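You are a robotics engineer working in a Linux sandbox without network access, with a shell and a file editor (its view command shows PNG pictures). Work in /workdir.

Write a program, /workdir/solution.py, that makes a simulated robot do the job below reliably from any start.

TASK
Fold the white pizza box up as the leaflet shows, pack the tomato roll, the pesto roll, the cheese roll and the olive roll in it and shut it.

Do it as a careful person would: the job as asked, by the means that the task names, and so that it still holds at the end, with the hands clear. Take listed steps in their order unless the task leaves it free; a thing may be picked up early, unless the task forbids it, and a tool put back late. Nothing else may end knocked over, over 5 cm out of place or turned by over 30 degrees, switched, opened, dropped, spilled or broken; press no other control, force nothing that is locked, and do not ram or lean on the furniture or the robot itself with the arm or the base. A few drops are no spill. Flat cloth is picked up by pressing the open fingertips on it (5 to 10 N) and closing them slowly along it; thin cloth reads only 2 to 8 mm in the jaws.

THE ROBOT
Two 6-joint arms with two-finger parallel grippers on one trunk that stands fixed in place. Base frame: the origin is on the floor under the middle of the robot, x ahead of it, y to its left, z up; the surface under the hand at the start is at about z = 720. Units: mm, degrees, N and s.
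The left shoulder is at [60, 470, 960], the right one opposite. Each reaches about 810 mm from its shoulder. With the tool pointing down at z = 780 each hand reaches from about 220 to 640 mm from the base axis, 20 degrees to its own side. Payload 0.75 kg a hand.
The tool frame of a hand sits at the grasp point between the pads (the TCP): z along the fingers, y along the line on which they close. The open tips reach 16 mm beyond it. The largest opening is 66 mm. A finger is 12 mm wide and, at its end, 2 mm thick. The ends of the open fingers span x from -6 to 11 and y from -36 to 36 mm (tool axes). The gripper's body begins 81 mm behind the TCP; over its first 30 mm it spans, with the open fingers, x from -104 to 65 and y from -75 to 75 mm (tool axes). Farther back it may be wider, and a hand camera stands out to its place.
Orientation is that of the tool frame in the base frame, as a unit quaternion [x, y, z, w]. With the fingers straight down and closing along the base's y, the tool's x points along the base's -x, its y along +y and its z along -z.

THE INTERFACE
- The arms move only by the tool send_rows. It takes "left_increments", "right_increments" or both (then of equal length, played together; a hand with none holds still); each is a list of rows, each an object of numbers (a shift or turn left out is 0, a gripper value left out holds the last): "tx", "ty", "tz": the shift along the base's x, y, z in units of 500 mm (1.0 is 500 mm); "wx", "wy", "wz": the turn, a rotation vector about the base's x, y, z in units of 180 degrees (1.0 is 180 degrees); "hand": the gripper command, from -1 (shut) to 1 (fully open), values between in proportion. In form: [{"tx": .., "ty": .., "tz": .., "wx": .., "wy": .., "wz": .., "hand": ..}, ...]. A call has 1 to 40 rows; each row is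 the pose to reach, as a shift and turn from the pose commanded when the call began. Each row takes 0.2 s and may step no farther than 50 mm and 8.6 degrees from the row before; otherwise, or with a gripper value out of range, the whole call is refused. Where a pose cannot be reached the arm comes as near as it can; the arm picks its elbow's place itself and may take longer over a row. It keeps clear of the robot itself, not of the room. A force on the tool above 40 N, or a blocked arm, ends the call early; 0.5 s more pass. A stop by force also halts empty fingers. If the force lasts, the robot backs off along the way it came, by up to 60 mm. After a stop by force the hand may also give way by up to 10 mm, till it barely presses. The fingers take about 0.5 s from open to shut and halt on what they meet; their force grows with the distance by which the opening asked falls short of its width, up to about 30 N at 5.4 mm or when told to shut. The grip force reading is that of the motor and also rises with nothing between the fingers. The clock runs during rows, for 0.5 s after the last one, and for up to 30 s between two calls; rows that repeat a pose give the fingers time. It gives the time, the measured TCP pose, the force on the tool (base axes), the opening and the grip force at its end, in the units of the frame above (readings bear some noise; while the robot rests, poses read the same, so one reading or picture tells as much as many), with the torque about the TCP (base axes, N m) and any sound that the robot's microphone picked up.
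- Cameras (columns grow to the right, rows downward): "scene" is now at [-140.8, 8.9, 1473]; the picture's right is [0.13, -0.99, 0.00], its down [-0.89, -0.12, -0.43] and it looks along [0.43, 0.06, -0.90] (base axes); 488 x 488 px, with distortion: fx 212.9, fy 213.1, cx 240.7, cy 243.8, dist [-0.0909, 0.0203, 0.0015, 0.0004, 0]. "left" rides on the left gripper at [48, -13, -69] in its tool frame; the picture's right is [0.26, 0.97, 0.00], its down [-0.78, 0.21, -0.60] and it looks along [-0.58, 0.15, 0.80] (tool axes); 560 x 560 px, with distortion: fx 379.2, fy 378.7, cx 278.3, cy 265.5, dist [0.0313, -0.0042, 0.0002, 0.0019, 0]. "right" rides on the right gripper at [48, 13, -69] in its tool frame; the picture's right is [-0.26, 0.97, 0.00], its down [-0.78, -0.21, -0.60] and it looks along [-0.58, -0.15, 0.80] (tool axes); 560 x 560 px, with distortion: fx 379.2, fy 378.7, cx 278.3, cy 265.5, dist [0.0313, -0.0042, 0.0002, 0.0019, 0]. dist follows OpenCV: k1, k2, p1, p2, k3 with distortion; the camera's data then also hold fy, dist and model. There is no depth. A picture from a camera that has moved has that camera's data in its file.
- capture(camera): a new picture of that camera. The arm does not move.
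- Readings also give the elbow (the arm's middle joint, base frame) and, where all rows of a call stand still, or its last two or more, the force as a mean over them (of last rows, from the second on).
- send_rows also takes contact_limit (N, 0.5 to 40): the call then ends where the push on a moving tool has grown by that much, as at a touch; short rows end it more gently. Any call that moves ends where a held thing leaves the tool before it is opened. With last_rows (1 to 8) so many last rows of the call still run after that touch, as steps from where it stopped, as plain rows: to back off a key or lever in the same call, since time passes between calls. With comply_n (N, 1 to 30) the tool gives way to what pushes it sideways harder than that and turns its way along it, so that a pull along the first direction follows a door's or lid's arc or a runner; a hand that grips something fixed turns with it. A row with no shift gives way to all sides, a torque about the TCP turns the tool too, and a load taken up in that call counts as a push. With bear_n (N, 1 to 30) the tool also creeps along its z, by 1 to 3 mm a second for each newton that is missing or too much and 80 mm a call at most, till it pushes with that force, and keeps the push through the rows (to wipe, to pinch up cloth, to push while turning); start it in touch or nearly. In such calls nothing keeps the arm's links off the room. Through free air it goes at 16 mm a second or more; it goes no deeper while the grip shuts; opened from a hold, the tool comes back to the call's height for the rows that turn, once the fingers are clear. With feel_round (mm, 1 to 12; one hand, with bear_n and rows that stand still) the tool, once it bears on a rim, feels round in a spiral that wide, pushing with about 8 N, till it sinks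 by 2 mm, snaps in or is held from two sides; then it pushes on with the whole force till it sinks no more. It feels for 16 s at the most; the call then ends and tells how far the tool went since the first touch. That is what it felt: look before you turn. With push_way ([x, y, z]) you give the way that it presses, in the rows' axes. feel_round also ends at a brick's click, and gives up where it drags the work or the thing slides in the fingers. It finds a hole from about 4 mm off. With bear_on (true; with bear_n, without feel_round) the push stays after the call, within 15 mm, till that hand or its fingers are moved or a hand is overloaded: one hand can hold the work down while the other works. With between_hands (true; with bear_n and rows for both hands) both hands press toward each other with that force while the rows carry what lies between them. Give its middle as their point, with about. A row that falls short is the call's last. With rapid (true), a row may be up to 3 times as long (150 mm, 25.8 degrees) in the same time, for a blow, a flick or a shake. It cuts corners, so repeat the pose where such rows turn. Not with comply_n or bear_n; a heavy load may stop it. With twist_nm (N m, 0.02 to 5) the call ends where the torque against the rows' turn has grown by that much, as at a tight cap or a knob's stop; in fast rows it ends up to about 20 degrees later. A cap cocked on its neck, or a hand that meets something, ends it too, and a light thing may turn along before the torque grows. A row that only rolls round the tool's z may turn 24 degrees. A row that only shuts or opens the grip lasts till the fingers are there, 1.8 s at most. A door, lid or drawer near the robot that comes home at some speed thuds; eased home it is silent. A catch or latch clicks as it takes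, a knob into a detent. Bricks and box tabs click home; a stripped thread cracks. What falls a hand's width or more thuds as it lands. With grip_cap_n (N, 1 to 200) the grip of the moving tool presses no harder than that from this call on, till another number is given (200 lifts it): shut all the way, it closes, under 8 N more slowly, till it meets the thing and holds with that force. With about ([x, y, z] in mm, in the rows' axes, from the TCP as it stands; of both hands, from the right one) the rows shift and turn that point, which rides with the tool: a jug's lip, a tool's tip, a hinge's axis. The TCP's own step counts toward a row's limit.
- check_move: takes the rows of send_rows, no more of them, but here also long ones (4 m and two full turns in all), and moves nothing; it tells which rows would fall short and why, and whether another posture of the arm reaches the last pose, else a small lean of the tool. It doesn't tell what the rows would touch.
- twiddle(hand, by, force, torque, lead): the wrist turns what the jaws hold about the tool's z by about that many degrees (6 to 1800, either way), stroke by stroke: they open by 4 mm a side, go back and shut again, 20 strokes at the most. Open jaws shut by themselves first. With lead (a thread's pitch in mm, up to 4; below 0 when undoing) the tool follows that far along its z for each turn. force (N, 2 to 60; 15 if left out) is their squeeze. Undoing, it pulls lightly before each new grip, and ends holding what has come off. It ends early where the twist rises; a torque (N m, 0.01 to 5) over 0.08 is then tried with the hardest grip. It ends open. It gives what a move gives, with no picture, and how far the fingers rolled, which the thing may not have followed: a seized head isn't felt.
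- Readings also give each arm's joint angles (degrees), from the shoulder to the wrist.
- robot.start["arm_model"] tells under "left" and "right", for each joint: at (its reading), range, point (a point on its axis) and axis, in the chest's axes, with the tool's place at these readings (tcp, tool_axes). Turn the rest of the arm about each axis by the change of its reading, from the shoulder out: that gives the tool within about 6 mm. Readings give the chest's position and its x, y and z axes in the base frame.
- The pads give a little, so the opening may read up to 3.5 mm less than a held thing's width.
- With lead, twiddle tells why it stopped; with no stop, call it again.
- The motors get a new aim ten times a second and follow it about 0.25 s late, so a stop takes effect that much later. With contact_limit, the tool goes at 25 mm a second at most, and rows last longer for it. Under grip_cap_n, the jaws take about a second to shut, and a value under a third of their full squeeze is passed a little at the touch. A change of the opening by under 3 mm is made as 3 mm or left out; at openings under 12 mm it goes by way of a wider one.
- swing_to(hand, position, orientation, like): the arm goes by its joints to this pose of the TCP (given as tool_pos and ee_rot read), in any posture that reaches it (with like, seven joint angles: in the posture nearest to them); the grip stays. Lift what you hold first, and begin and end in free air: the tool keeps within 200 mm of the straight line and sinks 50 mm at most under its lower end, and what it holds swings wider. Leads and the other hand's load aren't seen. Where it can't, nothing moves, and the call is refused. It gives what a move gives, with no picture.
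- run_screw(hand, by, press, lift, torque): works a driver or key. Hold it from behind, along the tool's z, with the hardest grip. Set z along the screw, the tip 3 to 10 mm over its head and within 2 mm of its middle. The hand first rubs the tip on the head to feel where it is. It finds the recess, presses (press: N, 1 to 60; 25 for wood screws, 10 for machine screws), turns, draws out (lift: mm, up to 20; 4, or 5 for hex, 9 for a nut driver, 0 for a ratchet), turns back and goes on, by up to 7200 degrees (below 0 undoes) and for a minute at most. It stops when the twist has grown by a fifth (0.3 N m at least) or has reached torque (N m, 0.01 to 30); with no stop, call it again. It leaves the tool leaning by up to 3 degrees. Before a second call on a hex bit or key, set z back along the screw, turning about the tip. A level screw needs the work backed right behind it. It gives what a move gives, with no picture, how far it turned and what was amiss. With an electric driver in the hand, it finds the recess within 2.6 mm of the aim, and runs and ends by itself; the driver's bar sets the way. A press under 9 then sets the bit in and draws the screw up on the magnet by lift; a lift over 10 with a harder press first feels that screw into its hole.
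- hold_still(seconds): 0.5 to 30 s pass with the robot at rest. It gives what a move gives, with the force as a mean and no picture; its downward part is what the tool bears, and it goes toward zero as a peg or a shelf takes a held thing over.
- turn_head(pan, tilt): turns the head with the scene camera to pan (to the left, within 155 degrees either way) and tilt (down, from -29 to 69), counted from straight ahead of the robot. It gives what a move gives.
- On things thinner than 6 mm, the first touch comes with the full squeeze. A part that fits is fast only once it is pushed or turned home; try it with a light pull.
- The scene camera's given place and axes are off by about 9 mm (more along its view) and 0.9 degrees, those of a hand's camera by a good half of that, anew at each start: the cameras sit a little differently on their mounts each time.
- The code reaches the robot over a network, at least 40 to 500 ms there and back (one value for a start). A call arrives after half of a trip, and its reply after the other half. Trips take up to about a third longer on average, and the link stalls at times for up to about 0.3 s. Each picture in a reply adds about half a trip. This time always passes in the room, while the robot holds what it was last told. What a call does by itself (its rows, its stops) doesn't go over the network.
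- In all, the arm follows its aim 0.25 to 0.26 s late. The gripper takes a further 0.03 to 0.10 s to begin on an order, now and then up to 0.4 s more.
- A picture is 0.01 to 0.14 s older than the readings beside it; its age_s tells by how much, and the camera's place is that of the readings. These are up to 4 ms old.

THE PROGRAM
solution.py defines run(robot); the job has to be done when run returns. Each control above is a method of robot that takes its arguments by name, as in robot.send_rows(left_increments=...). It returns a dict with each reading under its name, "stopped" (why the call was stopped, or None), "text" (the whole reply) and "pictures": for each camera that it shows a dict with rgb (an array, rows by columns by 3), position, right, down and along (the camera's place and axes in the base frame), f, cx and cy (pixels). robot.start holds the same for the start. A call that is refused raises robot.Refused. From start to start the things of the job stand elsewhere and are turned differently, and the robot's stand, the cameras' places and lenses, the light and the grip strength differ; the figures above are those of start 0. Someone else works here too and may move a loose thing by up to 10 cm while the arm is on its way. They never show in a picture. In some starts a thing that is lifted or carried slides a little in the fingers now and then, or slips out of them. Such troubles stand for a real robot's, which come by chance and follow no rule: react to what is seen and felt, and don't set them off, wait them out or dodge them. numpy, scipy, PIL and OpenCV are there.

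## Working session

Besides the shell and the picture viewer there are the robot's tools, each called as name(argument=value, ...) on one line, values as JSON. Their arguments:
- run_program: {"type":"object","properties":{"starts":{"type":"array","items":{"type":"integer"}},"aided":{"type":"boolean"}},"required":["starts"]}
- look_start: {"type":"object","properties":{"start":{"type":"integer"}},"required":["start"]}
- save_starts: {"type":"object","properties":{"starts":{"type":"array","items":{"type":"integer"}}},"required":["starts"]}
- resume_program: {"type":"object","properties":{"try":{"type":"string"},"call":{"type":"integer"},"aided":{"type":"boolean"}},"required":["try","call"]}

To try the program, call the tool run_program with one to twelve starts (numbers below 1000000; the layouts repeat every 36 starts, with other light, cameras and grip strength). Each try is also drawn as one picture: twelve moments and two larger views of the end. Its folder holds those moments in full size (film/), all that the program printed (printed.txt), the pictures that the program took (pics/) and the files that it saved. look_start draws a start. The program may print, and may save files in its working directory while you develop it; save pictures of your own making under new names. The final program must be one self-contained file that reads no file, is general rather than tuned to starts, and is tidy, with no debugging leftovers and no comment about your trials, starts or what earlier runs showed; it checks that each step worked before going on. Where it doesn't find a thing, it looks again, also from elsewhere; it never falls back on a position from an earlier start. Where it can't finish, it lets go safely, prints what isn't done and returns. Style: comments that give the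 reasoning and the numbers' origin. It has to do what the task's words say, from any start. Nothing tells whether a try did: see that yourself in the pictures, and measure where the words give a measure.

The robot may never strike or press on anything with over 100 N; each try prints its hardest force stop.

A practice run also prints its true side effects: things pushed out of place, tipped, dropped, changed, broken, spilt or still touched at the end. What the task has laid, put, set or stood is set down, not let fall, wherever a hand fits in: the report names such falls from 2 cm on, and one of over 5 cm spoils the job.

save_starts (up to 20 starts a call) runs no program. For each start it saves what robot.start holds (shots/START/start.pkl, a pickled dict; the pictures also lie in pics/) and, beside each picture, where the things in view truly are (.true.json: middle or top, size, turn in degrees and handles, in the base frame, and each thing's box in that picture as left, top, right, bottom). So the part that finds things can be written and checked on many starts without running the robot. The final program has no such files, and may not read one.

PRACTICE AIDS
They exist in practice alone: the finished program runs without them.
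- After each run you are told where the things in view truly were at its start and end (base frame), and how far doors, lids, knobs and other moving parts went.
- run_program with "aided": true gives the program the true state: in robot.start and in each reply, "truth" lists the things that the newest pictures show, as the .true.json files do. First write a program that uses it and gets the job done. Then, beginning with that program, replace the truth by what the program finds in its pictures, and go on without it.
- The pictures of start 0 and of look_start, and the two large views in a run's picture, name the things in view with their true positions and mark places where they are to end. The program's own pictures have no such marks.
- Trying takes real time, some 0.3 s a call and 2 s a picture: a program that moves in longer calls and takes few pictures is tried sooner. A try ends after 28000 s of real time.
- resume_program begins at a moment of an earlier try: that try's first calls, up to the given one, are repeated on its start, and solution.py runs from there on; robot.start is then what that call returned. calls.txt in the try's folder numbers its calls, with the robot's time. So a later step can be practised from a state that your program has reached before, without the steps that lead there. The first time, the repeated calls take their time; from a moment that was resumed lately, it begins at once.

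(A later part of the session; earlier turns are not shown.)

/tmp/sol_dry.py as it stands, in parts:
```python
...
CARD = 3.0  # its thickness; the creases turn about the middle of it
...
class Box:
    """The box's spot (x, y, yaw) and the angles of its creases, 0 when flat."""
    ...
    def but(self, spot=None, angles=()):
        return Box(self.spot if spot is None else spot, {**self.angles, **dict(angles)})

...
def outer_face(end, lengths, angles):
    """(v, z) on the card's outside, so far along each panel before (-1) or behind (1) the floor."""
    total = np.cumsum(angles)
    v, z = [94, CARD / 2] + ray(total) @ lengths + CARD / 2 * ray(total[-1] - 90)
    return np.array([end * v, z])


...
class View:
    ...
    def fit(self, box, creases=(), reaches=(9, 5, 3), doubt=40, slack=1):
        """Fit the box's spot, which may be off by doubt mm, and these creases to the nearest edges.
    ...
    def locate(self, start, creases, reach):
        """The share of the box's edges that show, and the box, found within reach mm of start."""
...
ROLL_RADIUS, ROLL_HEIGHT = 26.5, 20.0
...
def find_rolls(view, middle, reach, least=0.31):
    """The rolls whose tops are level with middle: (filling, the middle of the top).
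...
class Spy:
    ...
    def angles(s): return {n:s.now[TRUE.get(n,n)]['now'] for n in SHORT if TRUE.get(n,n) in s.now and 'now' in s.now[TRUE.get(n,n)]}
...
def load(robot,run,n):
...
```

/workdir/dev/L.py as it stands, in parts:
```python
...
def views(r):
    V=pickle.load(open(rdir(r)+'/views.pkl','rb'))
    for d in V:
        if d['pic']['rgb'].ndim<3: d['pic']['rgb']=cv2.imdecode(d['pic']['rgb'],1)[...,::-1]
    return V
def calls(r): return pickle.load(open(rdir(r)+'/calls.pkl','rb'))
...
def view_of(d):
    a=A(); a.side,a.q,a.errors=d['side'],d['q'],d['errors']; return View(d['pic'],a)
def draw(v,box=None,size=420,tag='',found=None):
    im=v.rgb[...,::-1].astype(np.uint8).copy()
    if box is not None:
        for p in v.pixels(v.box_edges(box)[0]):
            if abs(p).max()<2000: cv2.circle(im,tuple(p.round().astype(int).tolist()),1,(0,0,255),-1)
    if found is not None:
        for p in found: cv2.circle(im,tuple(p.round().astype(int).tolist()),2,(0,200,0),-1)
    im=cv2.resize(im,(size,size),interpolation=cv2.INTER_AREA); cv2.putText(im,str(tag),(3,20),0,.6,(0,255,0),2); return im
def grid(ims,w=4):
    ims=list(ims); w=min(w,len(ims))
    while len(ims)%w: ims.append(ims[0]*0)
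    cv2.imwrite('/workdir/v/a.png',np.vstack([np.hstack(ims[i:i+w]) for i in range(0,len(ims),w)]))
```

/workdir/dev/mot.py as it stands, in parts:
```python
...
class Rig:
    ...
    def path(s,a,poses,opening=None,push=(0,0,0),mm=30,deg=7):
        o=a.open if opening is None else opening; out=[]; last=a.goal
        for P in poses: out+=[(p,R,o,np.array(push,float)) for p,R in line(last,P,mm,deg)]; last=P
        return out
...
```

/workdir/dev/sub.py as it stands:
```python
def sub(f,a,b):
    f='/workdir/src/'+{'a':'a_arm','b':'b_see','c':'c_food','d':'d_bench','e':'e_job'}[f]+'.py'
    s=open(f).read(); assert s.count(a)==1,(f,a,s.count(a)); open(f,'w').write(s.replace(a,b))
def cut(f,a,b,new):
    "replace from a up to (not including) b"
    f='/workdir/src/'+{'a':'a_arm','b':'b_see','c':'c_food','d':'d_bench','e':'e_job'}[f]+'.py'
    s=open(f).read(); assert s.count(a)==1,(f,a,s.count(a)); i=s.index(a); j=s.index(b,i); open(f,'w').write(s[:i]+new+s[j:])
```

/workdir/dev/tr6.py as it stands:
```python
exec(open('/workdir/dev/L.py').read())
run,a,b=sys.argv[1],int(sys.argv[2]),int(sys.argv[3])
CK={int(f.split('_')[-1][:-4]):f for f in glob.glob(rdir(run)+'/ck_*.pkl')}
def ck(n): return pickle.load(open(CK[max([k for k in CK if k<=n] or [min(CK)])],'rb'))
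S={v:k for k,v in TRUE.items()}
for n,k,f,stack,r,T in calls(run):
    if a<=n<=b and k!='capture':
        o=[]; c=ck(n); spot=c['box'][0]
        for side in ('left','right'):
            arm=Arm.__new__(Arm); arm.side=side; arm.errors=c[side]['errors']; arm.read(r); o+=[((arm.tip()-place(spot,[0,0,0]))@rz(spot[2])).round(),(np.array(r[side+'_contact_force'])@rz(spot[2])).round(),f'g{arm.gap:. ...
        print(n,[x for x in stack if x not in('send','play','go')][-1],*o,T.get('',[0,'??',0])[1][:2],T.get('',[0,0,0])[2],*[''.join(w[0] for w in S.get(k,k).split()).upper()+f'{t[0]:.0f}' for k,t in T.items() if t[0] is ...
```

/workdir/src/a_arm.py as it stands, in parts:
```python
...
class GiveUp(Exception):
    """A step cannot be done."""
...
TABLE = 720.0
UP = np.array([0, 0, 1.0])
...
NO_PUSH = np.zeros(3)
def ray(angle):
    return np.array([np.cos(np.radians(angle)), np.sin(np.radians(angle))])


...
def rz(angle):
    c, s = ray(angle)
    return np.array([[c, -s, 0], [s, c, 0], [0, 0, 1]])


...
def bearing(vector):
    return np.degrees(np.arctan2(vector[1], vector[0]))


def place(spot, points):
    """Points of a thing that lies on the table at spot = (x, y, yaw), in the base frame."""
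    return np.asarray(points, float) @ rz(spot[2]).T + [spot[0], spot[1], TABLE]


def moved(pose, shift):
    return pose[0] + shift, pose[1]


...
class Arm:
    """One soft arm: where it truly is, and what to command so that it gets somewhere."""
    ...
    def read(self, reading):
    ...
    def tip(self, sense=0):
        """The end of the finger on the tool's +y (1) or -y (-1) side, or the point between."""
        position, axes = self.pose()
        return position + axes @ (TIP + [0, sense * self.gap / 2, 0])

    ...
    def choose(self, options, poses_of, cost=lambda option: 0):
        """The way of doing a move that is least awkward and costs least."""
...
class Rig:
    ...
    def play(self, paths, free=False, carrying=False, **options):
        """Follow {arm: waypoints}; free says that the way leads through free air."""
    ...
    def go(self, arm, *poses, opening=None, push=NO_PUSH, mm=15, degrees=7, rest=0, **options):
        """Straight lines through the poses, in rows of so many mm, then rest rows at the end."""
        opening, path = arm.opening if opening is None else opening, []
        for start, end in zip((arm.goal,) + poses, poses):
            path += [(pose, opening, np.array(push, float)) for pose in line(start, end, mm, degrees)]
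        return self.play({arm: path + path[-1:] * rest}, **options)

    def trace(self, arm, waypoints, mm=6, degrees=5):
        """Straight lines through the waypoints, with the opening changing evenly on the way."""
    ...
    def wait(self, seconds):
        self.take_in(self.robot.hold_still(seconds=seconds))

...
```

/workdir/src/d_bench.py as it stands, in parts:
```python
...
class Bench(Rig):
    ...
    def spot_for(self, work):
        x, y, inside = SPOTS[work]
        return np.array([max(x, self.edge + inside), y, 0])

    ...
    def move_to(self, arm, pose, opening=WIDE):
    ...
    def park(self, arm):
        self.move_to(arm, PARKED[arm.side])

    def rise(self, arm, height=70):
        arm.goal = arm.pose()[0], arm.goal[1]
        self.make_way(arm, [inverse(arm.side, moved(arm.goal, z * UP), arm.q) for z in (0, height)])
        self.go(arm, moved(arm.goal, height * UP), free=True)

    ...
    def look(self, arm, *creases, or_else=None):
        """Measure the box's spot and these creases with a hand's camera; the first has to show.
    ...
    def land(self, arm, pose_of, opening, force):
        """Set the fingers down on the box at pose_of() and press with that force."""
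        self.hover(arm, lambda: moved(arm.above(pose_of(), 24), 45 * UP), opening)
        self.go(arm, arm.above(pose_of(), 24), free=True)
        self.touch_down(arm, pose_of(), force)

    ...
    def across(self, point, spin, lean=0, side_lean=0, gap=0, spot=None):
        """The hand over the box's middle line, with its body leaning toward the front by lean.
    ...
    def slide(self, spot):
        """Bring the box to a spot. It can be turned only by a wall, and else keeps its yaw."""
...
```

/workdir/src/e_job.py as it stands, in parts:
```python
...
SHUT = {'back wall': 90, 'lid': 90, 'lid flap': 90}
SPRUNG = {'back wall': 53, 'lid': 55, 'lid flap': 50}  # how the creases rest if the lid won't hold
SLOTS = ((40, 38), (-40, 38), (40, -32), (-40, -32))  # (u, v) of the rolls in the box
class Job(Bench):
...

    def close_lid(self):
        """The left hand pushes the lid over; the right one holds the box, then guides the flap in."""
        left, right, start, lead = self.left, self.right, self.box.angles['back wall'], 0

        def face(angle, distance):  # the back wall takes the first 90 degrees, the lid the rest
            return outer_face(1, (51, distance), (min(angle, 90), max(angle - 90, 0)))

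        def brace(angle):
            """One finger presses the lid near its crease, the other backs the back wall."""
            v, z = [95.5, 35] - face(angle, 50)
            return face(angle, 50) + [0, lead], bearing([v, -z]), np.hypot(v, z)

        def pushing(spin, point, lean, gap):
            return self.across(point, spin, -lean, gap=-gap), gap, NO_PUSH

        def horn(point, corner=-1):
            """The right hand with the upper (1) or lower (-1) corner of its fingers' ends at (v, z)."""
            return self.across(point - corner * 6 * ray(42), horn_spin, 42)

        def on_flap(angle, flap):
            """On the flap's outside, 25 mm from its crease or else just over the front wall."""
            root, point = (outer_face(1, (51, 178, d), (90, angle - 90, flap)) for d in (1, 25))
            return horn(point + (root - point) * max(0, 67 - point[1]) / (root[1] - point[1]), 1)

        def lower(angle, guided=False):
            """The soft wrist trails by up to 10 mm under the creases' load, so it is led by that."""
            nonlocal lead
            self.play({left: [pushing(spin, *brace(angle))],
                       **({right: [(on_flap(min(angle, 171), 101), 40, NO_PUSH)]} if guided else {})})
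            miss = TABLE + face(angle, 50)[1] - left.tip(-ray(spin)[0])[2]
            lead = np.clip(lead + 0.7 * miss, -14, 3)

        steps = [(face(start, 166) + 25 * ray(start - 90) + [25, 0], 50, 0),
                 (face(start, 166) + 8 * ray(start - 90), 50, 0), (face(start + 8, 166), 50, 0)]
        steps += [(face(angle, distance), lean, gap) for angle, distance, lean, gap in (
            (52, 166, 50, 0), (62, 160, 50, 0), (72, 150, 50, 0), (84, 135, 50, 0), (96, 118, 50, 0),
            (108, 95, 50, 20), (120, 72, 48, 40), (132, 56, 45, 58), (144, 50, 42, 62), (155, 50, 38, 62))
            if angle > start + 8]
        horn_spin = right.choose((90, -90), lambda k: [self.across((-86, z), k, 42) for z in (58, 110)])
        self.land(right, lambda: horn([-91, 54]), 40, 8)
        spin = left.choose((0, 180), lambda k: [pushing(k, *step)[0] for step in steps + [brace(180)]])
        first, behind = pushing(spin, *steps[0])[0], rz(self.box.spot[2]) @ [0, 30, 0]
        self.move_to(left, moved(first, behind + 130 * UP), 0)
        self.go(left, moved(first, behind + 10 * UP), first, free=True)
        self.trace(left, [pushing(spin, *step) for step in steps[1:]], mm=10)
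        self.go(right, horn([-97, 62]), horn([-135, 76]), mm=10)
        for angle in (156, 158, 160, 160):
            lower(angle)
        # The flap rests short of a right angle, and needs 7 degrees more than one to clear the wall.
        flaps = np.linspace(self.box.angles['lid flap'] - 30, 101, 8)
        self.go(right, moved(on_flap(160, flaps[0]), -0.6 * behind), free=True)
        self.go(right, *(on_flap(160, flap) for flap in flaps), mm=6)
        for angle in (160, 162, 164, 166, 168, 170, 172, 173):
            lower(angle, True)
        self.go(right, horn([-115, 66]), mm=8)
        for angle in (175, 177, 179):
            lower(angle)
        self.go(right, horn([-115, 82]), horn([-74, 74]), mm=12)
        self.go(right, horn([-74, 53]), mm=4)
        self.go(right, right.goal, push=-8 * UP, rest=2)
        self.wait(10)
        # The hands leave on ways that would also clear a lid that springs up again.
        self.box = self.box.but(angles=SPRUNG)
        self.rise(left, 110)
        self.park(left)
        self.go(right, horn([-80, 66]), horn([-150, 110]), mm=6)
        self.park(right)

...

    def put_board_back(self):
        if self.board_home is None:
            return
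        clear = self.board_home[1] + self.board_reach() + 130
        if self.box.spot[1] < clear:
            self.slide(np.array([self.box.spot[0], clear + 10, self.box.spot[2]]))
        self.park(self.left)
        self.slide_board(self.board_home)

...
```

```bash
cd /workdir; python3 - <<'EOF'
exec(open('/workdir/dev/L.py').read())
V=views('103:72'); ims=[]
for d in V:
    if d['n'] in (594,625,667,675,600,621):
        v=view_of(d); b=Box(d['spot'],d['angles']); t=d['truth']['']; print(d['n'],d['why'],t['centre'],[round(b.angles[k]) for k in SHUT])
        for name,g in (('exp',b),('shut',b.but(angles=SHUT)),('sprung',b.but(angles=SPRUNG))):
            for reach in (20,130):
                s,bb=v.locate(g,('lid','back wall','lid flap'),reach); c=v.fit(bb)[2]
                print('   ',name,reach,round(s,2),bb.spot,[round(bb.angles[k]) for k in SHUT],c.sum(1))
            if name!='exp' and d['n'] in (594,625,667): ims.append(draw(v,bb,tag=f"{d['n']} {name}"))
grid(ims,4)
EOF
```

```text
594 ['shut', 'g', 'look', 'view_from'] [423.0, -3.0, 721.0] [53, 55, 50]
    exp 20 0.72 [429.9   4.4  -1.9] [48, 56, 35] [157 207]
    exp 130 0 [430.8  20.3  -3.4] [67, 37, 37] [108 176]
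    shut 20 0 [430.   19.3  -2.3] [92, 86, 90] [ 59 105]
    shut 130 0.76 [430.9  40.7  -1.6] [95, 90, 90] [108 140]
    sprung 20 0.72 [429.9   4.4  -1.9] [48, 56, 35] [157 207]
    sprung 130 0 [430.8  20.3  -3.4] [67, 37, 37] [108 176]
600 ['slide', 'g', 'look', 'view_from'] [423.0, -3.0, 721.0] [48, 56, 35]
    exp 20 0.89 [430.7   2.9  -1.6] [49, 54, 18] [70 80]
    exp 130 0.54 [439.2   1.8  -1.7] [50, 53, 15] [57 80]
    shut 20 0.51 [432.5  -2.1  -1.9] [92, 86, 90] [ 98 181]
    shut 130 0 [525.4  -9.2  -6. ] [90, 88, 93] [ 40 183]
    sprung 20 0 [430.2   2.2  -1.6] [43, 45, 33] [ 63 103]
    sprung 130 0 [540.2  -0.3  33.7] [49, 52, 42] [ 17 133]
621 ['slide', 'g', 'look', 'view_from'] [419.0, 10.0, 721.0] [48, 56, 35]
    exp 20 0 [425.   14.1  -0.1] [48, 39, 36] [139 184]
    exp 130 0 [425.   14.1  -0.1] [42, 42, 36] [138 181]
    shut 20 0 [425.3  14.1  -0.1] [98, 90, 90] [125 176]
    shut 130 0 [425.4  14.1  -0.1] [98, 93, 90] [125 172]
    sprung 20 0 [425.2  14.1  -0.1] [51, 33, 51] [139 183]
    sprung 130 0 [425.2  14.1  -0.1] [51, 33, 51] [139 183]
625 ['shut', 'g', 'look', 'view_from'] [419.0, 10.0, 721.0] [48, 56, 35]
    exp 20 0 [424.6  15.6  -0.2] [45, 59, 23] [178 267]
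    exp 130 0 [424.6  15.5  -0.2] [45, 59, 23] [177 266]
    shut 20 0 [424.9   8.5  -0.1] [14, 90, 0] [103 194]
    shut 130 0.75 [424.9  52.3  -0.1] [96, 91, 90] [119 154]
    sprung 20 0.68 [424.   17.9  -0.2] [50, 54, 22] [179 257]
    sprung 130 0.69 [424.1  17.8  -0.2] [50, 55, 22] [181 259]
667 ['shut', 'g', 'look', 'view_from'] [433.0, -71.0, 721.0] [53, 55, 50]
    exp 20 0 [401.7  24.2   0.9] [58, 98, 57] [  4 143]
    exp 130 0.66 [467.8 -74.2   2.4] [52, 58, 55] [59 93]
    shut 20 0.65 [442.9 -37.    2.6] [84, 91, 90] [ 73 112]
    shut 130 0.54 [465.9 -36.2   2.6] [100, 9, 68] [ 79 151]
    sprung 20 0 [401.7  24.2   0.9] [58, 98, 57] [  4 143]
    sprung 130 0.66 [467.8 -74.2   2.4] [52, 58, 55] [59 93]
675 ['hover', 'g', 'look', 'view_from'] [479.0, -77.0, 721.0] [84, 95, 90]
    exp 20 0.36 [454.2 -45.7   0.1] [82, 81, 90] [ 52 137]
    exp 130 0 [485.9 -73.3   0.2] [83, 96, 90] [115 173]
    shut 20 0.36 [454.8 -40.6   0.1] [88, 75, 90] [ 51 138]
    shut 130 0 [485.7 -69.4   0.2] [96, 90, 90] [129 186]
    sprung 20 0 [426.  -22.4   0.2] [53, 91, 50] [ 29 142]
    sprung 130 0 [485.7 -69.9   0.2] [50, 59, 51] [113 133]
```

View /workdir/v/a.png

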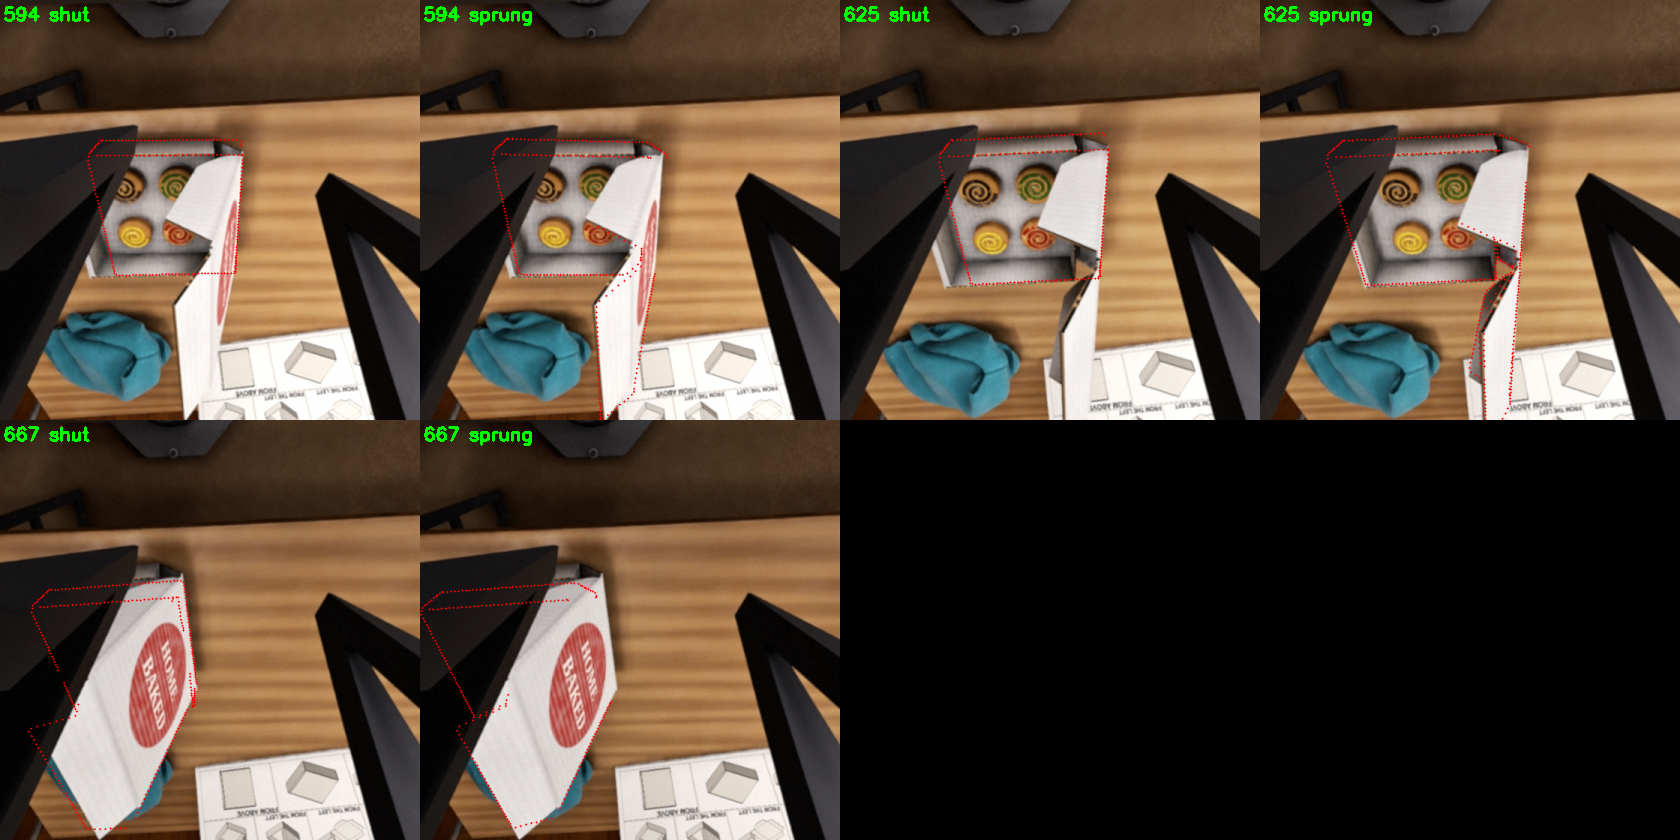

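```bash
cd /workdir; cat > dev/lidstat.py <<'EOF'
exec(open('/workdir/dev/L.py').read())
for d in sorted(glob.glob('/workdir/runs/*')):
    if int(d.split('/')[-1][:3])<int(sys.argv[1]) or not os.path.exists(d+'/calls.pkl'): continue
    if 'close_lid' not in open(d+'/printed.txt').read(): continue
    CK={int(f.split('_')[-1][:-4]):f for f in glob.glob(d+'/ck_*.pkl')}
    def ck(n): return pickle.load(open(CK[max([k for k in CK if k<=n] or [min(CK)])],'rb'))
    C=pickle.load(open(d+'/calls.pkl','rb')); L=[c for c in C if 'lower' in c[3]]
    for i in range(0,len(L)-14,15):
        o=[]
        for j in (3,11,14):
            n,k,f,st,r,T=L[i+j]; c=ck(n); spot=c['box'][0]
            arm=Arm.__new__(Arm); arm.side='left'; arm.errors=c['left']['errors']; arm.read(r)
            t=T.get('')
            o+=[((arm.tip()-place(spot,[0,0,0]))@rz(spot[2]))[1:].round(),'L%.0f'%T.get('lid',[np.nan])[0],'LF%.0f'%T.get('lid flap',[np.nan])[0]]
        F=max(np.linalg.norm(c[4]['left_contact_force']) for c in L[i:i+15]); st=sum(bool(c[4]['stopped']) for c in L[i:i+15])
        end=[c[5]['lid'][0] for c in C if n+7<c[0]<n+16 and 'lid' in c[5]]
        print(d[14:],*o,'F%.0f'%F,'stops',st,'end',end[-1:] )
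EOF
python3 dev/lidstat.py 60
```

```text
082_start127 [71. 52.] L70 LF75 [71. 48.] L84 LF92 [70. 45.] L90 LF90 F21 stops 0 end [92.5]
083_start111 [74. 55.] L64 LF77 [74. 49.] L82 LF93 [73. 44.] L90 LF90 F20 stops 0 end [92.7]
084_start55 [70. 53.] L70 LF75 [71. 46.] L87 LF90 [69. 45.] L89 LF91 F20 stops 0 end [92.3]
084_start70 [74. 52.] L68 LF76 [73. 48.] L82 LF95 [72. 45.] L90 LF91 F21 stops 0 end [91.7]
103_start72 [63. 73.] L82 LF63 [58. 68.] L87 LF33 [57. 66.] L86 LF39 F37 stops 3 end [53.8]
103_start72 [70. 54.] L62 LFnan [68. 49.] L61 LFnan [70. 45.] L62 LFnan F23 stops 0 end [56.5]
103_start77 [69. 52.] L66 LF75 [63. 54.] L71 LF107 [69. 42.] L93 LF86 F31 stops 0 end [93.5]
103_start82 [70. 53.] L69 LF77 [67. 53.] L76 LF94 [63. 55.] L76 LF94 F32 stops 0 end [93.5]
103_start86 [71. 53.] L69 LF75 [70. 48.] L84 LF117 [69. 44.] L91 LF89 F23 stops 0 end [92.5]
```

```bash
cd /workdir; python3 - <<'EOF'
exec(open('/workdir/dev/L.py').read())
for c in calls('103:77'):
    if c[0] in (551,552,556,558,560,561,563,565,566,567): print(c[0],{k:v for k,v in c[5].items() if k in('','lid','lid flap','back wall','left lid wing','right lid wing','front wall','wall top')})
EOF
python3 dev/tr6.py 103:82 0 1000 'lid' 'back wall' 'lid flap' 'left lid wing' 'right lid wing'| grep -B12 -A8 -E 'lower' | cut -c1-150
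```

```text
551 {'': (None, [417.0, 17.0, 721.0], 0.0), 'wall top': (88.6, [416.0, -74.0, 773.0], None), 'front wall': (89.4, [416.0, -78.0, 747.0], None), 'back wall': (90.5, [417.0, 111.0, 747.0], None), 'lid flap': (75.0, [416.0, -57.0, 851.0], None), 'lid': (57.9, [417.0, 34.0, 819.0], None)}
552 {'': (None, [416.0, 11.0, 721.0], -1.0), 'back wall': (90.5, [417.0, 105.0, 747.0], None), 'wall top': (88.6, [414.0, -80.0, 773.0], None), 'front wall': (89.4, [414.0, -83.0, 747.0], None), 'lid': (55.8, [416.0, 31.0, 822.0], None), 'lid flap': (75.0, [414.0, -59.0, 857.0], None)}
556 {'': (None, [416.0, 11.0, 721.0], -1.0), 'back wall': (90.5, [417.0, 105.0, 747.0], None), 'wall top': (88.6, [414.0, -80.0, 773.0], None), 'lid flap': (75.0, [414.0, -71.0, 828.0], None), 'front wall': (89.4, [414.0, -83.0, 747.0], None), 'lid': (65.6, [416.0, 23.0, 809.0], None)}
558 {'': (None, [416.0, 11.0, 721.0], -1.0), 'lid flap': (113.3, [415.0, -59.0, 821.0], None), 'wall top': (88.6, [414.0, -80.0, 773.0], None), 'back wall': (89.9, [417.0, 105.0, 747.0], None), 'front wall': (89.4, [414.0, -83.0, 747.0], None), 'lid': (67.1, [416.0, 23.0, 807.0], None)}
560 {'': (None, [416.0, 11.0, 721.0], -1.0), 'lid flap': (106.3, [414.0, -59.0, 826.0], None), 'wall top': (88.6, [414.0, -80.0, 773.0], None), 'back wall': (89.8, [417.0, 105.0, 747.0], None), 'front wall': (89.4, [414.0, -83.0, 747.0], None), 'lid': (65.5, [416.0, 24.0, 810.0], None)}
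561 {'': (None, [416.0, 11.0, 721.0], -1.0), 'wall top': (88.6, [414.0, -80.0, 773.0], None), 'lid flap': (104.0, [414.0, -62.0, 821.0], None), 'back wall': (90.5, [417.0, 105.0, 747.0], None), 'front wall': (89.4, [414.0, -83.0, 747.0], None), 'lid': (66.4, [416.0, 23.0, 807.0], None)}
563 {'': (None, [416.0, 10.0, 721.0], -1.0), 'wall top': (88.6, [414.0, -81.0, 773.0], None), 'lid flap': (103.3, [415.0, -66.0, 810.0], None), 'front wall': (89.4, [414.0, -84.0, 747.0], None), 'back wall': (90.5, [418.0, 104.0, 747.0], None), 'lid': (70.4, [416.0, 20.0, 802.0], None)}
565 {'': (None, [418.0, 7.0, 721.0], -2.0), 'wall top': (88.6, [416.0, -84.0, 773.0], None), 'lid flap': (105.2, [416.0, -69.0, 808.0], None), 'front wall': (89.4, [416.0, -87.0, 747.0], None), 'back wall': (90.5, [421.0, 101.0, 747.0], None), 'lid': (70.9, [419.0, 16.0, 801.0], None)}
566 {'': (None, [419.0, 6.0, 721.0], -2.0), 'wall top': (88.6, [416.0, -85.0, 773.0], None), 'lid flap': (107.0, [416.0, -70.0, 808.0], None), 'front wall': (89.4, [416.0, -89.0, 747.0], None), 'back wall': (90.5, [422.0, 99.0, 747.0], None), 'lid': (70.8, [419.0, 15.0, 801.0], None)}
567 {'': (None, [418.0, 6.0, 721.0], -2.0), 'wall top': (88.6, [415.0, -85.0, 773.0], None), 'back wall': (87.8, [421.0, 101.0, 747.0], None), 'lid flap': (88.7, [416.0, -77.0, 756.0], None), 'front wall': (89.4, [415.0, -88.0, 747.0], None), 'lid': (90.8, [419.0, 13.0, 775.0], None)}
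583 travel [-88. 456. 284.] [12. -0.  1.] g66 [-106.  -82.  192.] [10. 17. -1.] g66 [416.0, 14.0] 0.0 LF77 BW16 
586 travel [-181.   78.  152.] [-5. 15. -0.] g66 [-107.  -83.  192.] [10. 17. -2.] g66 [416.0, 14.0] 0.0 NW90 BW16 L-2 
588 travel [-180.   83.  153.] [-4. 13. -1.] g66 [ 10. -80. 134.] [10.  6. -2.] g40 [416.0, 14.0] 0.0 NW90 
590 land [-180.   83.  153.] [-5. 14.  1.] g66 [ 12. -82.  81.] [-10.  -7.   6.] g40 [416.0, 14.0] 0.0 NW90 
591 touch_down [-180.   83.  153.] [-5. 14.  0.] g66 [  8. -85.  64.] [2. 1. 5.] g40 [416.0, 14.0] 0.0 NW90 
592 touch_down [-180.   83.  153.] [-4. 13. -0.] g66 [  6. -87.  59.] [2. 0. 8.] g40 [416.0, 14.0] 0.0 NW90 
593 touch_down [-180.   83.  153.] [-5. 14. -1.] g66 [  6. -87.  59.] [ 8.  4. 13.] g40 [416.0, 14.0] 0.0 NW90 
594 travel [  8. 365. 167.] [-0. -1.  4.] g0 [  6. -87.  59.] [ 7.  3. 14.] g40 [416.0, 14.0] 0.0 LF77 L-2 
595 close_lid [  8. 334.  36.] [4. 2. 4.] g0 [  6. -87.  59.] [ 9.  4. 12.] g40 [416.0, 14.0] 0.0 LF77 L-2 FW88 
596 trace [  6.  74. 137.] [-11.  12.   6.] g20 [  6. -87.  59.] [ 8.  3. 12.] g40 [416.0, 14.0] 0.0 L16 FW88 LF77 NW90 BW90 
597 trace [ 8. 73. 60.] [-10.   9.   8.] g63 [  6. -87.  59.] [ 6.  3. 13.] g40 [416.0, 14.0] 0.0 BW90 LF77 L60 
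598 close_lid [ 8. 73. 60.] [-11.   9.   8.] g63 [   4. -129.   80.] [10.  8. -9.] g40 [416.0, 14.0] 0.0 BW90 L61 LF77 
599 lower [ 8. 71. 58.] [-0. -0.  6.] g63 [   4. -129.   80.] [11.  7. -9.] g40 [416.0, 13.0] 0.0 BW90 L62 LF77 
600 lower [ 7. 72. 54.] [-11.  10.   8.] g60 [   4. -129.   80.] [10.  8. -9.] g40 [416.0, 13.0] 0.0 BW90 LF77 L67 
601 lower [ 7. 71. 53.] [-9.  7.  5.] g60 [   4. -129.   80.] [10.  9. -9.] g40 [416.0, 13.0] 0.0 BW90 LF77 L70 
602 lower [ 7. 70. 53.] [-8.  6.  3.] g59 [   4. -129.   80.] [10.  9. -9.] g40 [416.0, 13.0] 0.0 BW90 LF77 L69 
603 close_lid [ 7. 70. 53.] [-8.  5.  2.] g59 [   3. -117.   98.] [-2. -2. -9.] g40 [416.0, 13.0] 0.0 BW90 LF77 L69 
604 close_lid [ 7. 70. 53.] [-7.  5.  2.] g59 [  5. -85.  86.] [ -9. -11.   6.] g40 [416.0, 13.0] 0.0 LF94 BW90 L69 
605 lower [ 7. 70. 53.] [-8.  6.  5.] g60 [  5. -84.  86.] [-10. -10.   5.] g40 [416.0, 13.0] 0.0 LF95 BW90 L69 
606 lower [ 8. 70. 52.] [-7.  8.  6.] g59 [  5. -84.  79.] [3. 1. 5.] g40 [416.0, 13.0] -1.0 LF95 BW90 L72 
607 lower [ 8. 70. 51.] [-11.  10.   7.] g60 [  5. -86.  73.] [2. 1. 4.] g40 [416.0, 13.0] -1.0 LF94 BW90 L74 
608 lower [ 7. 70. 50.] [-11.  10.   6.] g60 [  5. -87.  68.] [2. 1. 5.] g40 [416.0, 13.0] -1.0 LF94 BW90 L76 
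609 lower [ 8. 70. 51.] [-13.  12.   8.] g59 [  5. -88.  63.] [ 1. -1.  5.] g40 [416.0, 13.0] -1.0 LF94 BW90 L76 
610 lower [ 8. 69. 52.] [-11.  13.  13.] g57 [  5. -88.  62.] [1. 0. 1.] g40 [417.0, 12.0] -1.0 LF94 BW90 L76 
611 lower [ 9. 68. 52.] [-15.  15.  13.] g57 [  5. -89.  62.] [-2. -1. -2.] g40 [418.0, 11.0] -1.0 LF94 BW90 L76 
612 lower [10. 67. 53.] [-15.  16.  16.] g57 [  6. -90.  62.] [-0. -1. -3.] g40 [418.0, 11.0] -1.0 LF94 BW90 L76 
613 close_lid [10. 67. 53.] [-14.  14.  17.] g57 [   5. -110.   71.] [11.  8. -9.] g40 [419.0, 10.0] -1.0 LF94 BW90 L76 
614 lower [13. 64. 53.] [-15.  16.  19.] g57 [   5. -110.   71.] [11.  9. -9.] g40 [421.0, 7.0] -1.0 LF94 BW90 L76 
615 lower [13. 64. 54.] [-14.  17.  22.] g57 [   5. -110.   71.] [11.  8. -9.] g40 [421.0, 7.0] -1.0 LF94 BW90 L76 
616 lower [14. 63. 55.] [-16.  17.  22.] g57 [   5. -110.   71.] [11.  9. -9.] g40 [422.0, 6.0] -1.0 LF94 BW90 L76 
617 close_lid [10. 65. 42.] [-8.  8. 11.] g55 [  4. -69.  78.] [-9. -9.  5.] g40 [419.0, 9.0] -1.0 BW89 LF88 L93 
618 close_lid [10. 65. 42.] [-8.  9. 12.] g55 [  4. -69.  57.] [-8. -8.  7.] g40 [419.0, 9.0] -1.0 BW89 LF88 L93 
619 close_lid [10. 65. 42.] [-9. 10. 12.] g55 [  4. -69.  54.] [-0. -1.  9.] g40 [419.0, 9.0] -1.0 BW89 LF88 L94 
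620 wait [10. 65. 42.] [-8.  9. 11.] g55 [  4. -69.  54.] [-0. -1. 10.] g40 [419.0, 9.0] -1.0 BW89 LF87 L94 
621 rise [  8.  65. 152.] [ 0.  1. -9.] g54 [  4. -69.  54.] [-1. -2. 10.] g40 [419.0, 9.0] -1.0 LF87 L94 NW90 FW88 
622 travel [-85. 458. 286.] [14. -2.  2.] g66 [  4. -69.  54.] [-1. -1.  9.] g40 [419.0, 9.0] -1.0 LF87 L94 NW90 FW88 
623 close_lid [-85. 458. 286.] [13. -2.  2.] g66 [   4. -145.  114.] [12.  7. -8.] g40 [419.0, 9.0] -1.0 LF86 L94 NW90 
624 travel [-85. 458. 286.] [14. -1.  3.] g66 [ -72. -481.  281.] [10.  1.  0.] g66 [419.0, 9.0] -1.0 
```

```bash
cd /workdir; python3 dev/tr6.py 103:72 625 645 'lid' 'back wall' 'lid flap' | cut -c1-150; python3 - <<'EOF'
exec(open('/workdir/dev/L.py').read())
for r in ('103:77','103:82','103:86','103:72','084:55','084:70','083:111','082:127'):
    for d in views(r):
        t=d['truth']
        if 'lid' in t and t['lid']['now']>40 and '' in t and 'look' in d['why']:
            v=view_of(d); print(r,d['n'],d['side'],round(t['lid']['now']),[k for k,_ in find_rolls(v,np.array([*t['']['centre'][:2],743.]),130)])
EOF
```

```text
626 travel [-174.   67.  251.] [  9. -18.   2.] g66 [ 10. -80. 127.] [-12. -10.   3.] g40 [419.0, 10.0] -1.0 LF22 L53 
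628 travel [-174.   67.  251.] [  9. -18.   1.] g66 [-107.  -82.  195.] [-2. -3. -9.] g66 [419.0, 10.0] -1.0 LF22 L53 
630 travel [-170.   76.  251.] [  9. -18.   1.] g66 [  7. -81. 127.] [15. 11. -6.] g40 [419.0, 10.0] -1.0 LF22 L53 
631 land [-170.   76.  251.] [  8. -18.   2.] g66 [  9. -82.  82.] [4. 2. 4.] g40 [419.0, 10.0] -1.0 LF22 L53 
632 touch_down [-170.   76.  251.] [  9. -17.   2.] g66 [  3. -85.  66.] [5. 2. 4.] g40 [419.0, 10.0] -1.0 LF22 
633 touch_down [-170.   76.  251.] [  8. -18.   2.] g66 [  0. -88.  55.] [4. 2. 4.] g40 [419.0, 10.0] -1.0 LF22 
634 touch_down [-170.   76.  251.] [  8. -18.   1.] g66 [  1. -88.  54.] [ 3.  0. 12.] g39 [419.0, 10.0] -1.0 LF22 
635 travel [ -0. 321. 269.] [17.  0. -1.] g0 [  1. -88.  54.] [ 2.  0. 12.] g39 [419.0, 10.0] -1.0 BW50 
636 close_lid [  0. 290. 138.] [3. 1. 6.] g0 [  1. -88.  54.] [ 3.  1. 13.] g39 [419.0, 10.0] -1.0 L53 
637 trace [ 11.  74. 129.] [-4.  3.  1.] g52 [  7. -93.  54.] [-5. -4.  1.] g40 [427.0, 4.0] -2.0 L62 LF22 BW61 
638 trace [ 11.  74. 128.] [ 3.  0. -1.] g48 [  7. -93.  54.] [ 2. -9. 16.] g39 [427.0, 4.0] -2.0 L62 LF22 BW61 
639 close_lid [ 11.  74. 128.] [2. 0. 1.] g48 [  -2. -129.   76.] [11.  8. -9.] g40 [427.0, 5.0] -3.0 L62 LF22 BW61 
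640 lower [ 2. 71. 61.] [-10.   9.  10.] g61 [  -2. -130.   76.] [ 12.   8. -10.] g40 [429.0, -50.0] 1.0 BW61 L62 
641 lower [ 3. 71. 54.] [-11.  12.  13.] g61 [  -2. -130.   76.] [11.  8. -9.] g40 [430.0, -54.0] 1.0 BW61 L62 
642 lower [ 4. 70. 54.] [-9. 11. 13.] g62 [  -2. -130.   76.] [ 12.   9. -10.] g40 [431.0, -56.0] 1.0 BW61 L62 
643 lower [ 5. 70. 54.] [-12.  13.  14.] g61 [  -2. -130.   76.] [12.  8. -9.] g40 [431.0, -56.0] 1.0 BW61 L62 
644 close_lid [ 5. 70. 54.] [-13.  11.  14.] g61 [  -3. -121.  104.] [-3. -1. -9.] g40 [431.0, -56.0] 1.0 BW61 L62 LF22 
645 close_lid [ 5. 70. 54.] [-11.  11.  15.] g61 [  0. -83.  85.] [-10.  -9.   4.] g40 [431.0, -56.0] 1.0 BW61 L62 LF22 
103:77 580 left 94 ['tomato']
103:77 591 left 94 ['tomato']
103:82 626 left 94 ['tomato']
103:82 637 left 94 ['tomato']
103:82 642 left 94 ['tomato']
103:82 651 left 91 ['tomato']
103:86 570 left 92 ['tomato']
103:86 581 left 94 ['tomato']
103:72 594 left 54 ['tomato', 'cheese', 'olive', 'olive']
103:72 598 right 54 ['tomato', 'pesto', 'cheese', 'olive']
103:72 600 left 54 ['olive']
103:72 604 right 54 ['tomato', 'pesto', 'cheese', 'olive']
103:72 621 left 53 ['tomato', 'pesto', 'cheese', 'olive']
103:72 623 left 53 ['tomato', 'pesto', 'cheese', 'olive']
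103:72 625 left 53 ['tomato', 'pesto', 'cheese', 'olive']
103:72 629 right 53 ['tomato', 'pesto', 'cheese', 'olive']
103:72 667 left 56 []
103:72 673 left 56 ['tomato']
103:72 675 left 56 ['olive']
103:72 677 left 56 ['olive']
103:72 679 left 56 ['tomato', 'pesto', 'cheese', 'olive']Traceback (most recent call last):
  File "<stdin>", line 3, in <module>
  File "<string>", line 8, in views
FileNotFoundError: [Errno 2] No such file or directory: '/workdir/runs/084_start55/views.pkl'
```

```bash
cd /workdir; cat > /tmp/e1.py <<'EOF'
exec(open('/workdir/dev/sub.py').read())
cut('e',"    def close_lid(self):","    def put_board_back(self):",'''    def close_lid(self):
        """The left hand pushes the lid over; the right one holds the box, then guides the flap in."""
        left, right, bent, lead = self.left, self.right, max(self.box.angles['lid'], 0), 0
        start = self.box.angles['back wall'] + bent

        def face(angle, distance):  # the back wall turns until it is upright, and then the lid
            return outer_face(1, (51, distance), (min(angle - bent, 90), max(angle - 90, bent)))

        def brace(angle):
            """One finger presses the lid near its crease, the other backs the back wall."""
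            v, z = [95.5, 35] - face(angle, 50)
            return face(angle, 50) + [0, lead], bearing([v, -z]), np.hypot(v, z)

        def pushing(spin, point, lean, gap):
            return self.across(point, spin, -lean, gap=-gap), gap, NO_PUSH

        def horn(point, corner=-1):
            """The right hand with the upper (1) or lower (-1) corner of its fingers' ends at (v, z)."""
            return self.across(point - corner * 6 * ray(42), horn_spin, 42)

        def on_flap(angle, flap):
            """On the flap's outside, 25 mm from its crease or else just over the front wall."""
            root, point = (outer_face(1, (51, 178, d), (90, angle - 90, flap)) for d in (1, 25))
            return horn(point + (root - point) * max(0, 67 - point[1]) / (root[1] - point[1]), 1)

        def lower(*angles, guided=False):
            """The soft wrist trails by up to 10 mm under the creases' load, so it is led by that."""
            nonlocal lead
            for angle in angles:
                guide = {right: [(on_flap(angle - 2, 101), 40, NO_PUSH)]} if guided else {}
                if self.play({left: [pushing(spin, *brace(angle))], **guide})['stopped']:
                    raise Astray  # the lid has jammed, and forcing it would unfold its flap
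                miss = TABLE + face(angle, 50)[1] - left.tip(-ray(spin)[0])[2]
                lead = np.clip(lead + 0.7 * miss, -14, 3)

        # Once the lid's own crease is broken, only a push close to it brings the back wall along.
        lever = 166 if bent < 25 else 45
        steps = [(face(start, lever) + 25 * ray(start - 90) + [25, 0], 50, 0),
                 (face(start, lever) + 8 * ray(start - 90), 50, 0), (face(start + 8, lever), 50, 0)]
        steps += [(face(angle, min(distance, lever)), lean, gap) for angle, distance, lean, gap in (
            (52, 166, 50, 0), (62, 160, 50, 0), (72, 150, 50, 0), (84, 135, 50, 0), (96, 118, 50, 0),
            (108, 95, 50, 25), (120, 70, 46, 50), (132, 53, 42, 66), (144, 50, 40, 66), (155, 50, 38, 62))
            if angle > start + 8]
        horn_spin = right.choose((90, -90), lambda k: [self.across((-86, z), k, 42) for z in (58, 110)])
        self.land(right, lambda: horn([-91, 54]), 40, 8)
        spin = left.choose((0, 180), lambda k: [pushing(k, *step)[0] for step in steps + [brace(180)]])
        first, behind = pushing(spin, *steps[0])[0], rz(self.box.spot[2]) @ [0, 30, 0]
        self.move_to(left, moved(first, behind + 130 * UP), 0)
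        self.go(left, moved(first, behind + 10 * UP), first, free=True)
        with suppress(Astray):
            if self.trace(left, [pushing(spin, *step) for step in steps[1:]], mm=10)['stopped']:
                raise Astray
            self.go(right, horn([-91, 64]), horn([-135, 76]), mm=8)
            lower(156, 158, 160, 160)
            # The flap rests short of a right angle, and needs 7 degrees more than one to clear the wall.
            flaps = np.linspace(max(self.box.angles['lid flap'] - 30, 30), 101, 8)
            self.go(right, moved(on_flap(158, flaps[0]), -0.6 * behind), free=True)
            self.go(right, *(on_flap(158, flap) for flap in flaps), mm=6)
            lower(160, 162, 164, 166, 168, 170, 172, 173, guided=True)
            self.go(right, horn([-115, 66]), mm=8)
            lower(175, 177, 179)
            # On its way onto the lid the hand also tips in a flap that has landed on the wall.
            self.go(right, horn([-115, 76]), horn([-74, 70]), mm=8)
            self.go(right, horn([-74, 53]), mm=4)
            self.go(right, right.goal, push=-8 * UP, rest=2)
            self.wait(10)
        # The hands leave on ways that would also clear a lid that springs up again.
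        self.box = self.box.but(angles=SPRUNG)
        self.rise(left, 110)
        self.park(left)
        self.go(right, *(moved(right.goal, v * behind + z * UP) for v, z in ((-0.2, 13), (-2.5, 57))), mm=6)
        self.park(right)

    def shut(self):
        for _ in range(4):
            with suppress(Astray):
                self.slide(self.spot_for('rolls'))
                self.look(self.left, 'back wall', 'lid', 'lid flap')
                self.close_lid()
                # Open or shut, the box has much the same outline; but the rolls show only in an
                # open one. The round print on the lid may pass for one of them.
                middle = place(self.box.spot, [0, 0, CARD + ROLL_HEIGHT])
                if not any(len(find_rolls(view, middle, 130)) > 1 for view in self.views(self.right, middle, 2)):
                    self.box = self.box.but(angles=SHUT)
                self.look(self.left, 'lid', 'back wall', 'lid flap')
            if self.box.angles['back wall'] + self.box.angles['lid'] > 175:
                return
        raise GiveUp('the lid does not stay shut')

''')
sub('e',"SPRUNG = {'back wall': 53, 'lid': 55, 'lid flap': 50}","SPRUNG = {'back wall': 52, 'lid': 52, 'lid flap': 70}")
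EOF
python3 /tmp/e1.py; cat runs/103_start82/printed.txt | sed -n 9,30p | cut -c1-900
```

```text
== turn_in_ears ck246 t531 [414.0, 262.0] y0 FS87 FFE88 FBE88 NS90 NFE88 NBE88
 nip(F33 max3) 262lookl [ 0 -4 -1] IW1/2; nip(F35 max30) 278lookl [ 0 -3  0] IW9/11; carry_by_side(F20) 288lookl [ 0 -3 -1]; nip(F33 max41) 304lookl [ 2 -4 -1] IW15/18; carry_by_side(F27) 314lookl [-1 -3  0]; 329cal [-1.1 -0.5 -0.2  3.8  0.1  1. ] [392.8  80.8  -0.4];
== start_inner_wall ck329 t682 [392.0, 80.0] y0 IW18 FFE88 NS90 NFE88
  ! 350 ['roll_front', 'trace'] stopped in row 6 (right hand): the held thing left the tool; []
 roll_front(F28)  ! 360 ['lock_front', 'seat_front']  ['heard: click, click']
 seat_front(F28) 382lookl [-1 -3 -1];
== lock_front ck382 t788 [392.0, 79.0] y0 FW89 WT88 IW91 FS90 FFE90 FBE88 NS90 NFE90 NBE88
 nip(F37 max33) 398lookl [-1 -2 -1] LF12/nan; 405lookl [-1 -4  0]; lift_lid(F26 max0) 415lookl [ 0 -4 -1] BW34/34 L-1/nan LF18/nan;
== raise_back ck415 t864 [421.0, 38.0] y0 FW90 WT88 IW92 BW34 FS90 FFE90 FBE90 NS90 NFE90 NBE90
 418lookl [-1 -3 -1]; bend(F19 max150) 430lookl [-1 -1 -1] FWG87/nan BW34/nan; 433lookl [-1 -4 -1]; bend(F25 max153) 444lookl [-4 -3 -1] NWG57/nan BW33/33; 448lookl [-2 -5 -1]; bend(F19 max90) 458lookl [-3 -2 -1] NWG61/nan BW25/24; 462lookl [-1 -4 -1]; bend(F17 max90) 473lookl [-4 -1  0] NWG87/nan BW16/16; 476lookl [-1 -5 -1]; 478lookl [-2 -2 -1] LF-2/-1 BW15/nan; bend(F23 max130) 489lookl [-2 -2 -1] LF60/76; 491lookl [-2 -2 -1] LF80/76 BW15/nan; bend(F21 max129) 502lookl [-2 -2 -1] LF81/77;
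== fold_lid_flaps ck506 t1132 [418.0, 14.0] y0 L-2 LF77 FWG88 NWG90
 508lookr [ 0  2 -1]; 511board [ 397. -273.  -13.] [385.0, -275.0]; move_roll(F27) 527lookr [-1  0 -1]; 530board [ 398. -275.  -14.] [385.0, -275.0]; move_roll(F23) 546lookr [ 0  1 -1]; 549board [ 399. -274.  -12.] [385.0, -275.0]; move_roll(F25) 565lookr [-1  1 -1]; 568board [ 382. -270.  -13.] [385.0, -275.0]; move_roll(F22) 584lookr [ 0  1 -1];
== pack ck585 t1270 [416.0, 14.0] y0 FW89 WT87 IW92 BW16 LF77 FS90 FFE90 NS90 NFE90 NBE90
 587lookl [-1 -3 -1] BW16/16 L-1/-2 LF81/nan; close_lid(F32) 626lookl [-1 -6 -1] L94/94 BW84/88 LF90/86;
== shut ck626 t1364 [419.0, 9.0] y-1 WT87 BW88 L94 LF86 FBE90 NS90 NWG90 NFE90 NBE90
 drag_box(F24) 637lookl [ 0 11 -1]; 642lookl [ 0  9 -1]; drag_box(F24) 651lookl [-1 -6  0]; 654board [ 380. -272.  -13.] [385.0, -275.0]; drag_board(F26) 668board [ 426. -139.  -12.] [431.0, -141.0];
== put_board_back ck668 t1433 [420.0, 113.0] y-3 FW89 WT87 IW92 L91 LF88 FFE90 NS90 NWG90 NFE90
END [420.0, 113.0] y-3 BW88 L91 FBE90 NS90 NWG90
```

```bash
cd /workdir; sed -i "s/self.box.angles\['lid'\] > 175:/self.box.angles['lid'] > 172:/" src/e_job.py; python3 - <<'EOF'
exec(open('/workdir/dev/L.py').read())
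ims=[]
for r,ns,cr in (('103:82',(444,458,473),('near wing','back wall')),('103:82',(489,502),('lid flap',)),('103:78',(102,),('far side','far front ear','far back ear')),('103:82',(637,651),())):
  for d in views(r):
    if d['n'] in ns:
        v=view_of(d); b=Box(d['spot'],d['angles'])
        s,bb=v.locate(b,cr,20); print(d['n'],s,bb.spot,[(round(b.angles[k]),round(bb.angles[k])) for k in cr])
        ims.append(draw(v,bb,size=480,tag=f"{d['n']}"))
grid(ims,4)
EOF
```

```text
444 0.9043062200956937 [456.6  16.1   0.1] [(88, 57), (34, 33)]
458 0.9368932038834952 [460.3  14.6  -0.5] [(88, 61), (33, 25)]
473 0.8406779661016949 [459.9  16.6  -1.3] [(88, 87), (25, 16)]
489 0.8863636363636364 [417.1  11.   -1. ] [(78, 60)]
502 0.8918918918918919 [416.4  11.8  -0.8] [(78, 81)]
102 0.8333333333333334 [384.6 226.4  17. ] [(86, 89), (0, 9), (0, -18)]
637 0.6756756756756757 [413.1 133.9  -3.1] []
651 0.8205128205128205 [419.3 107.2  -2.8] []
```

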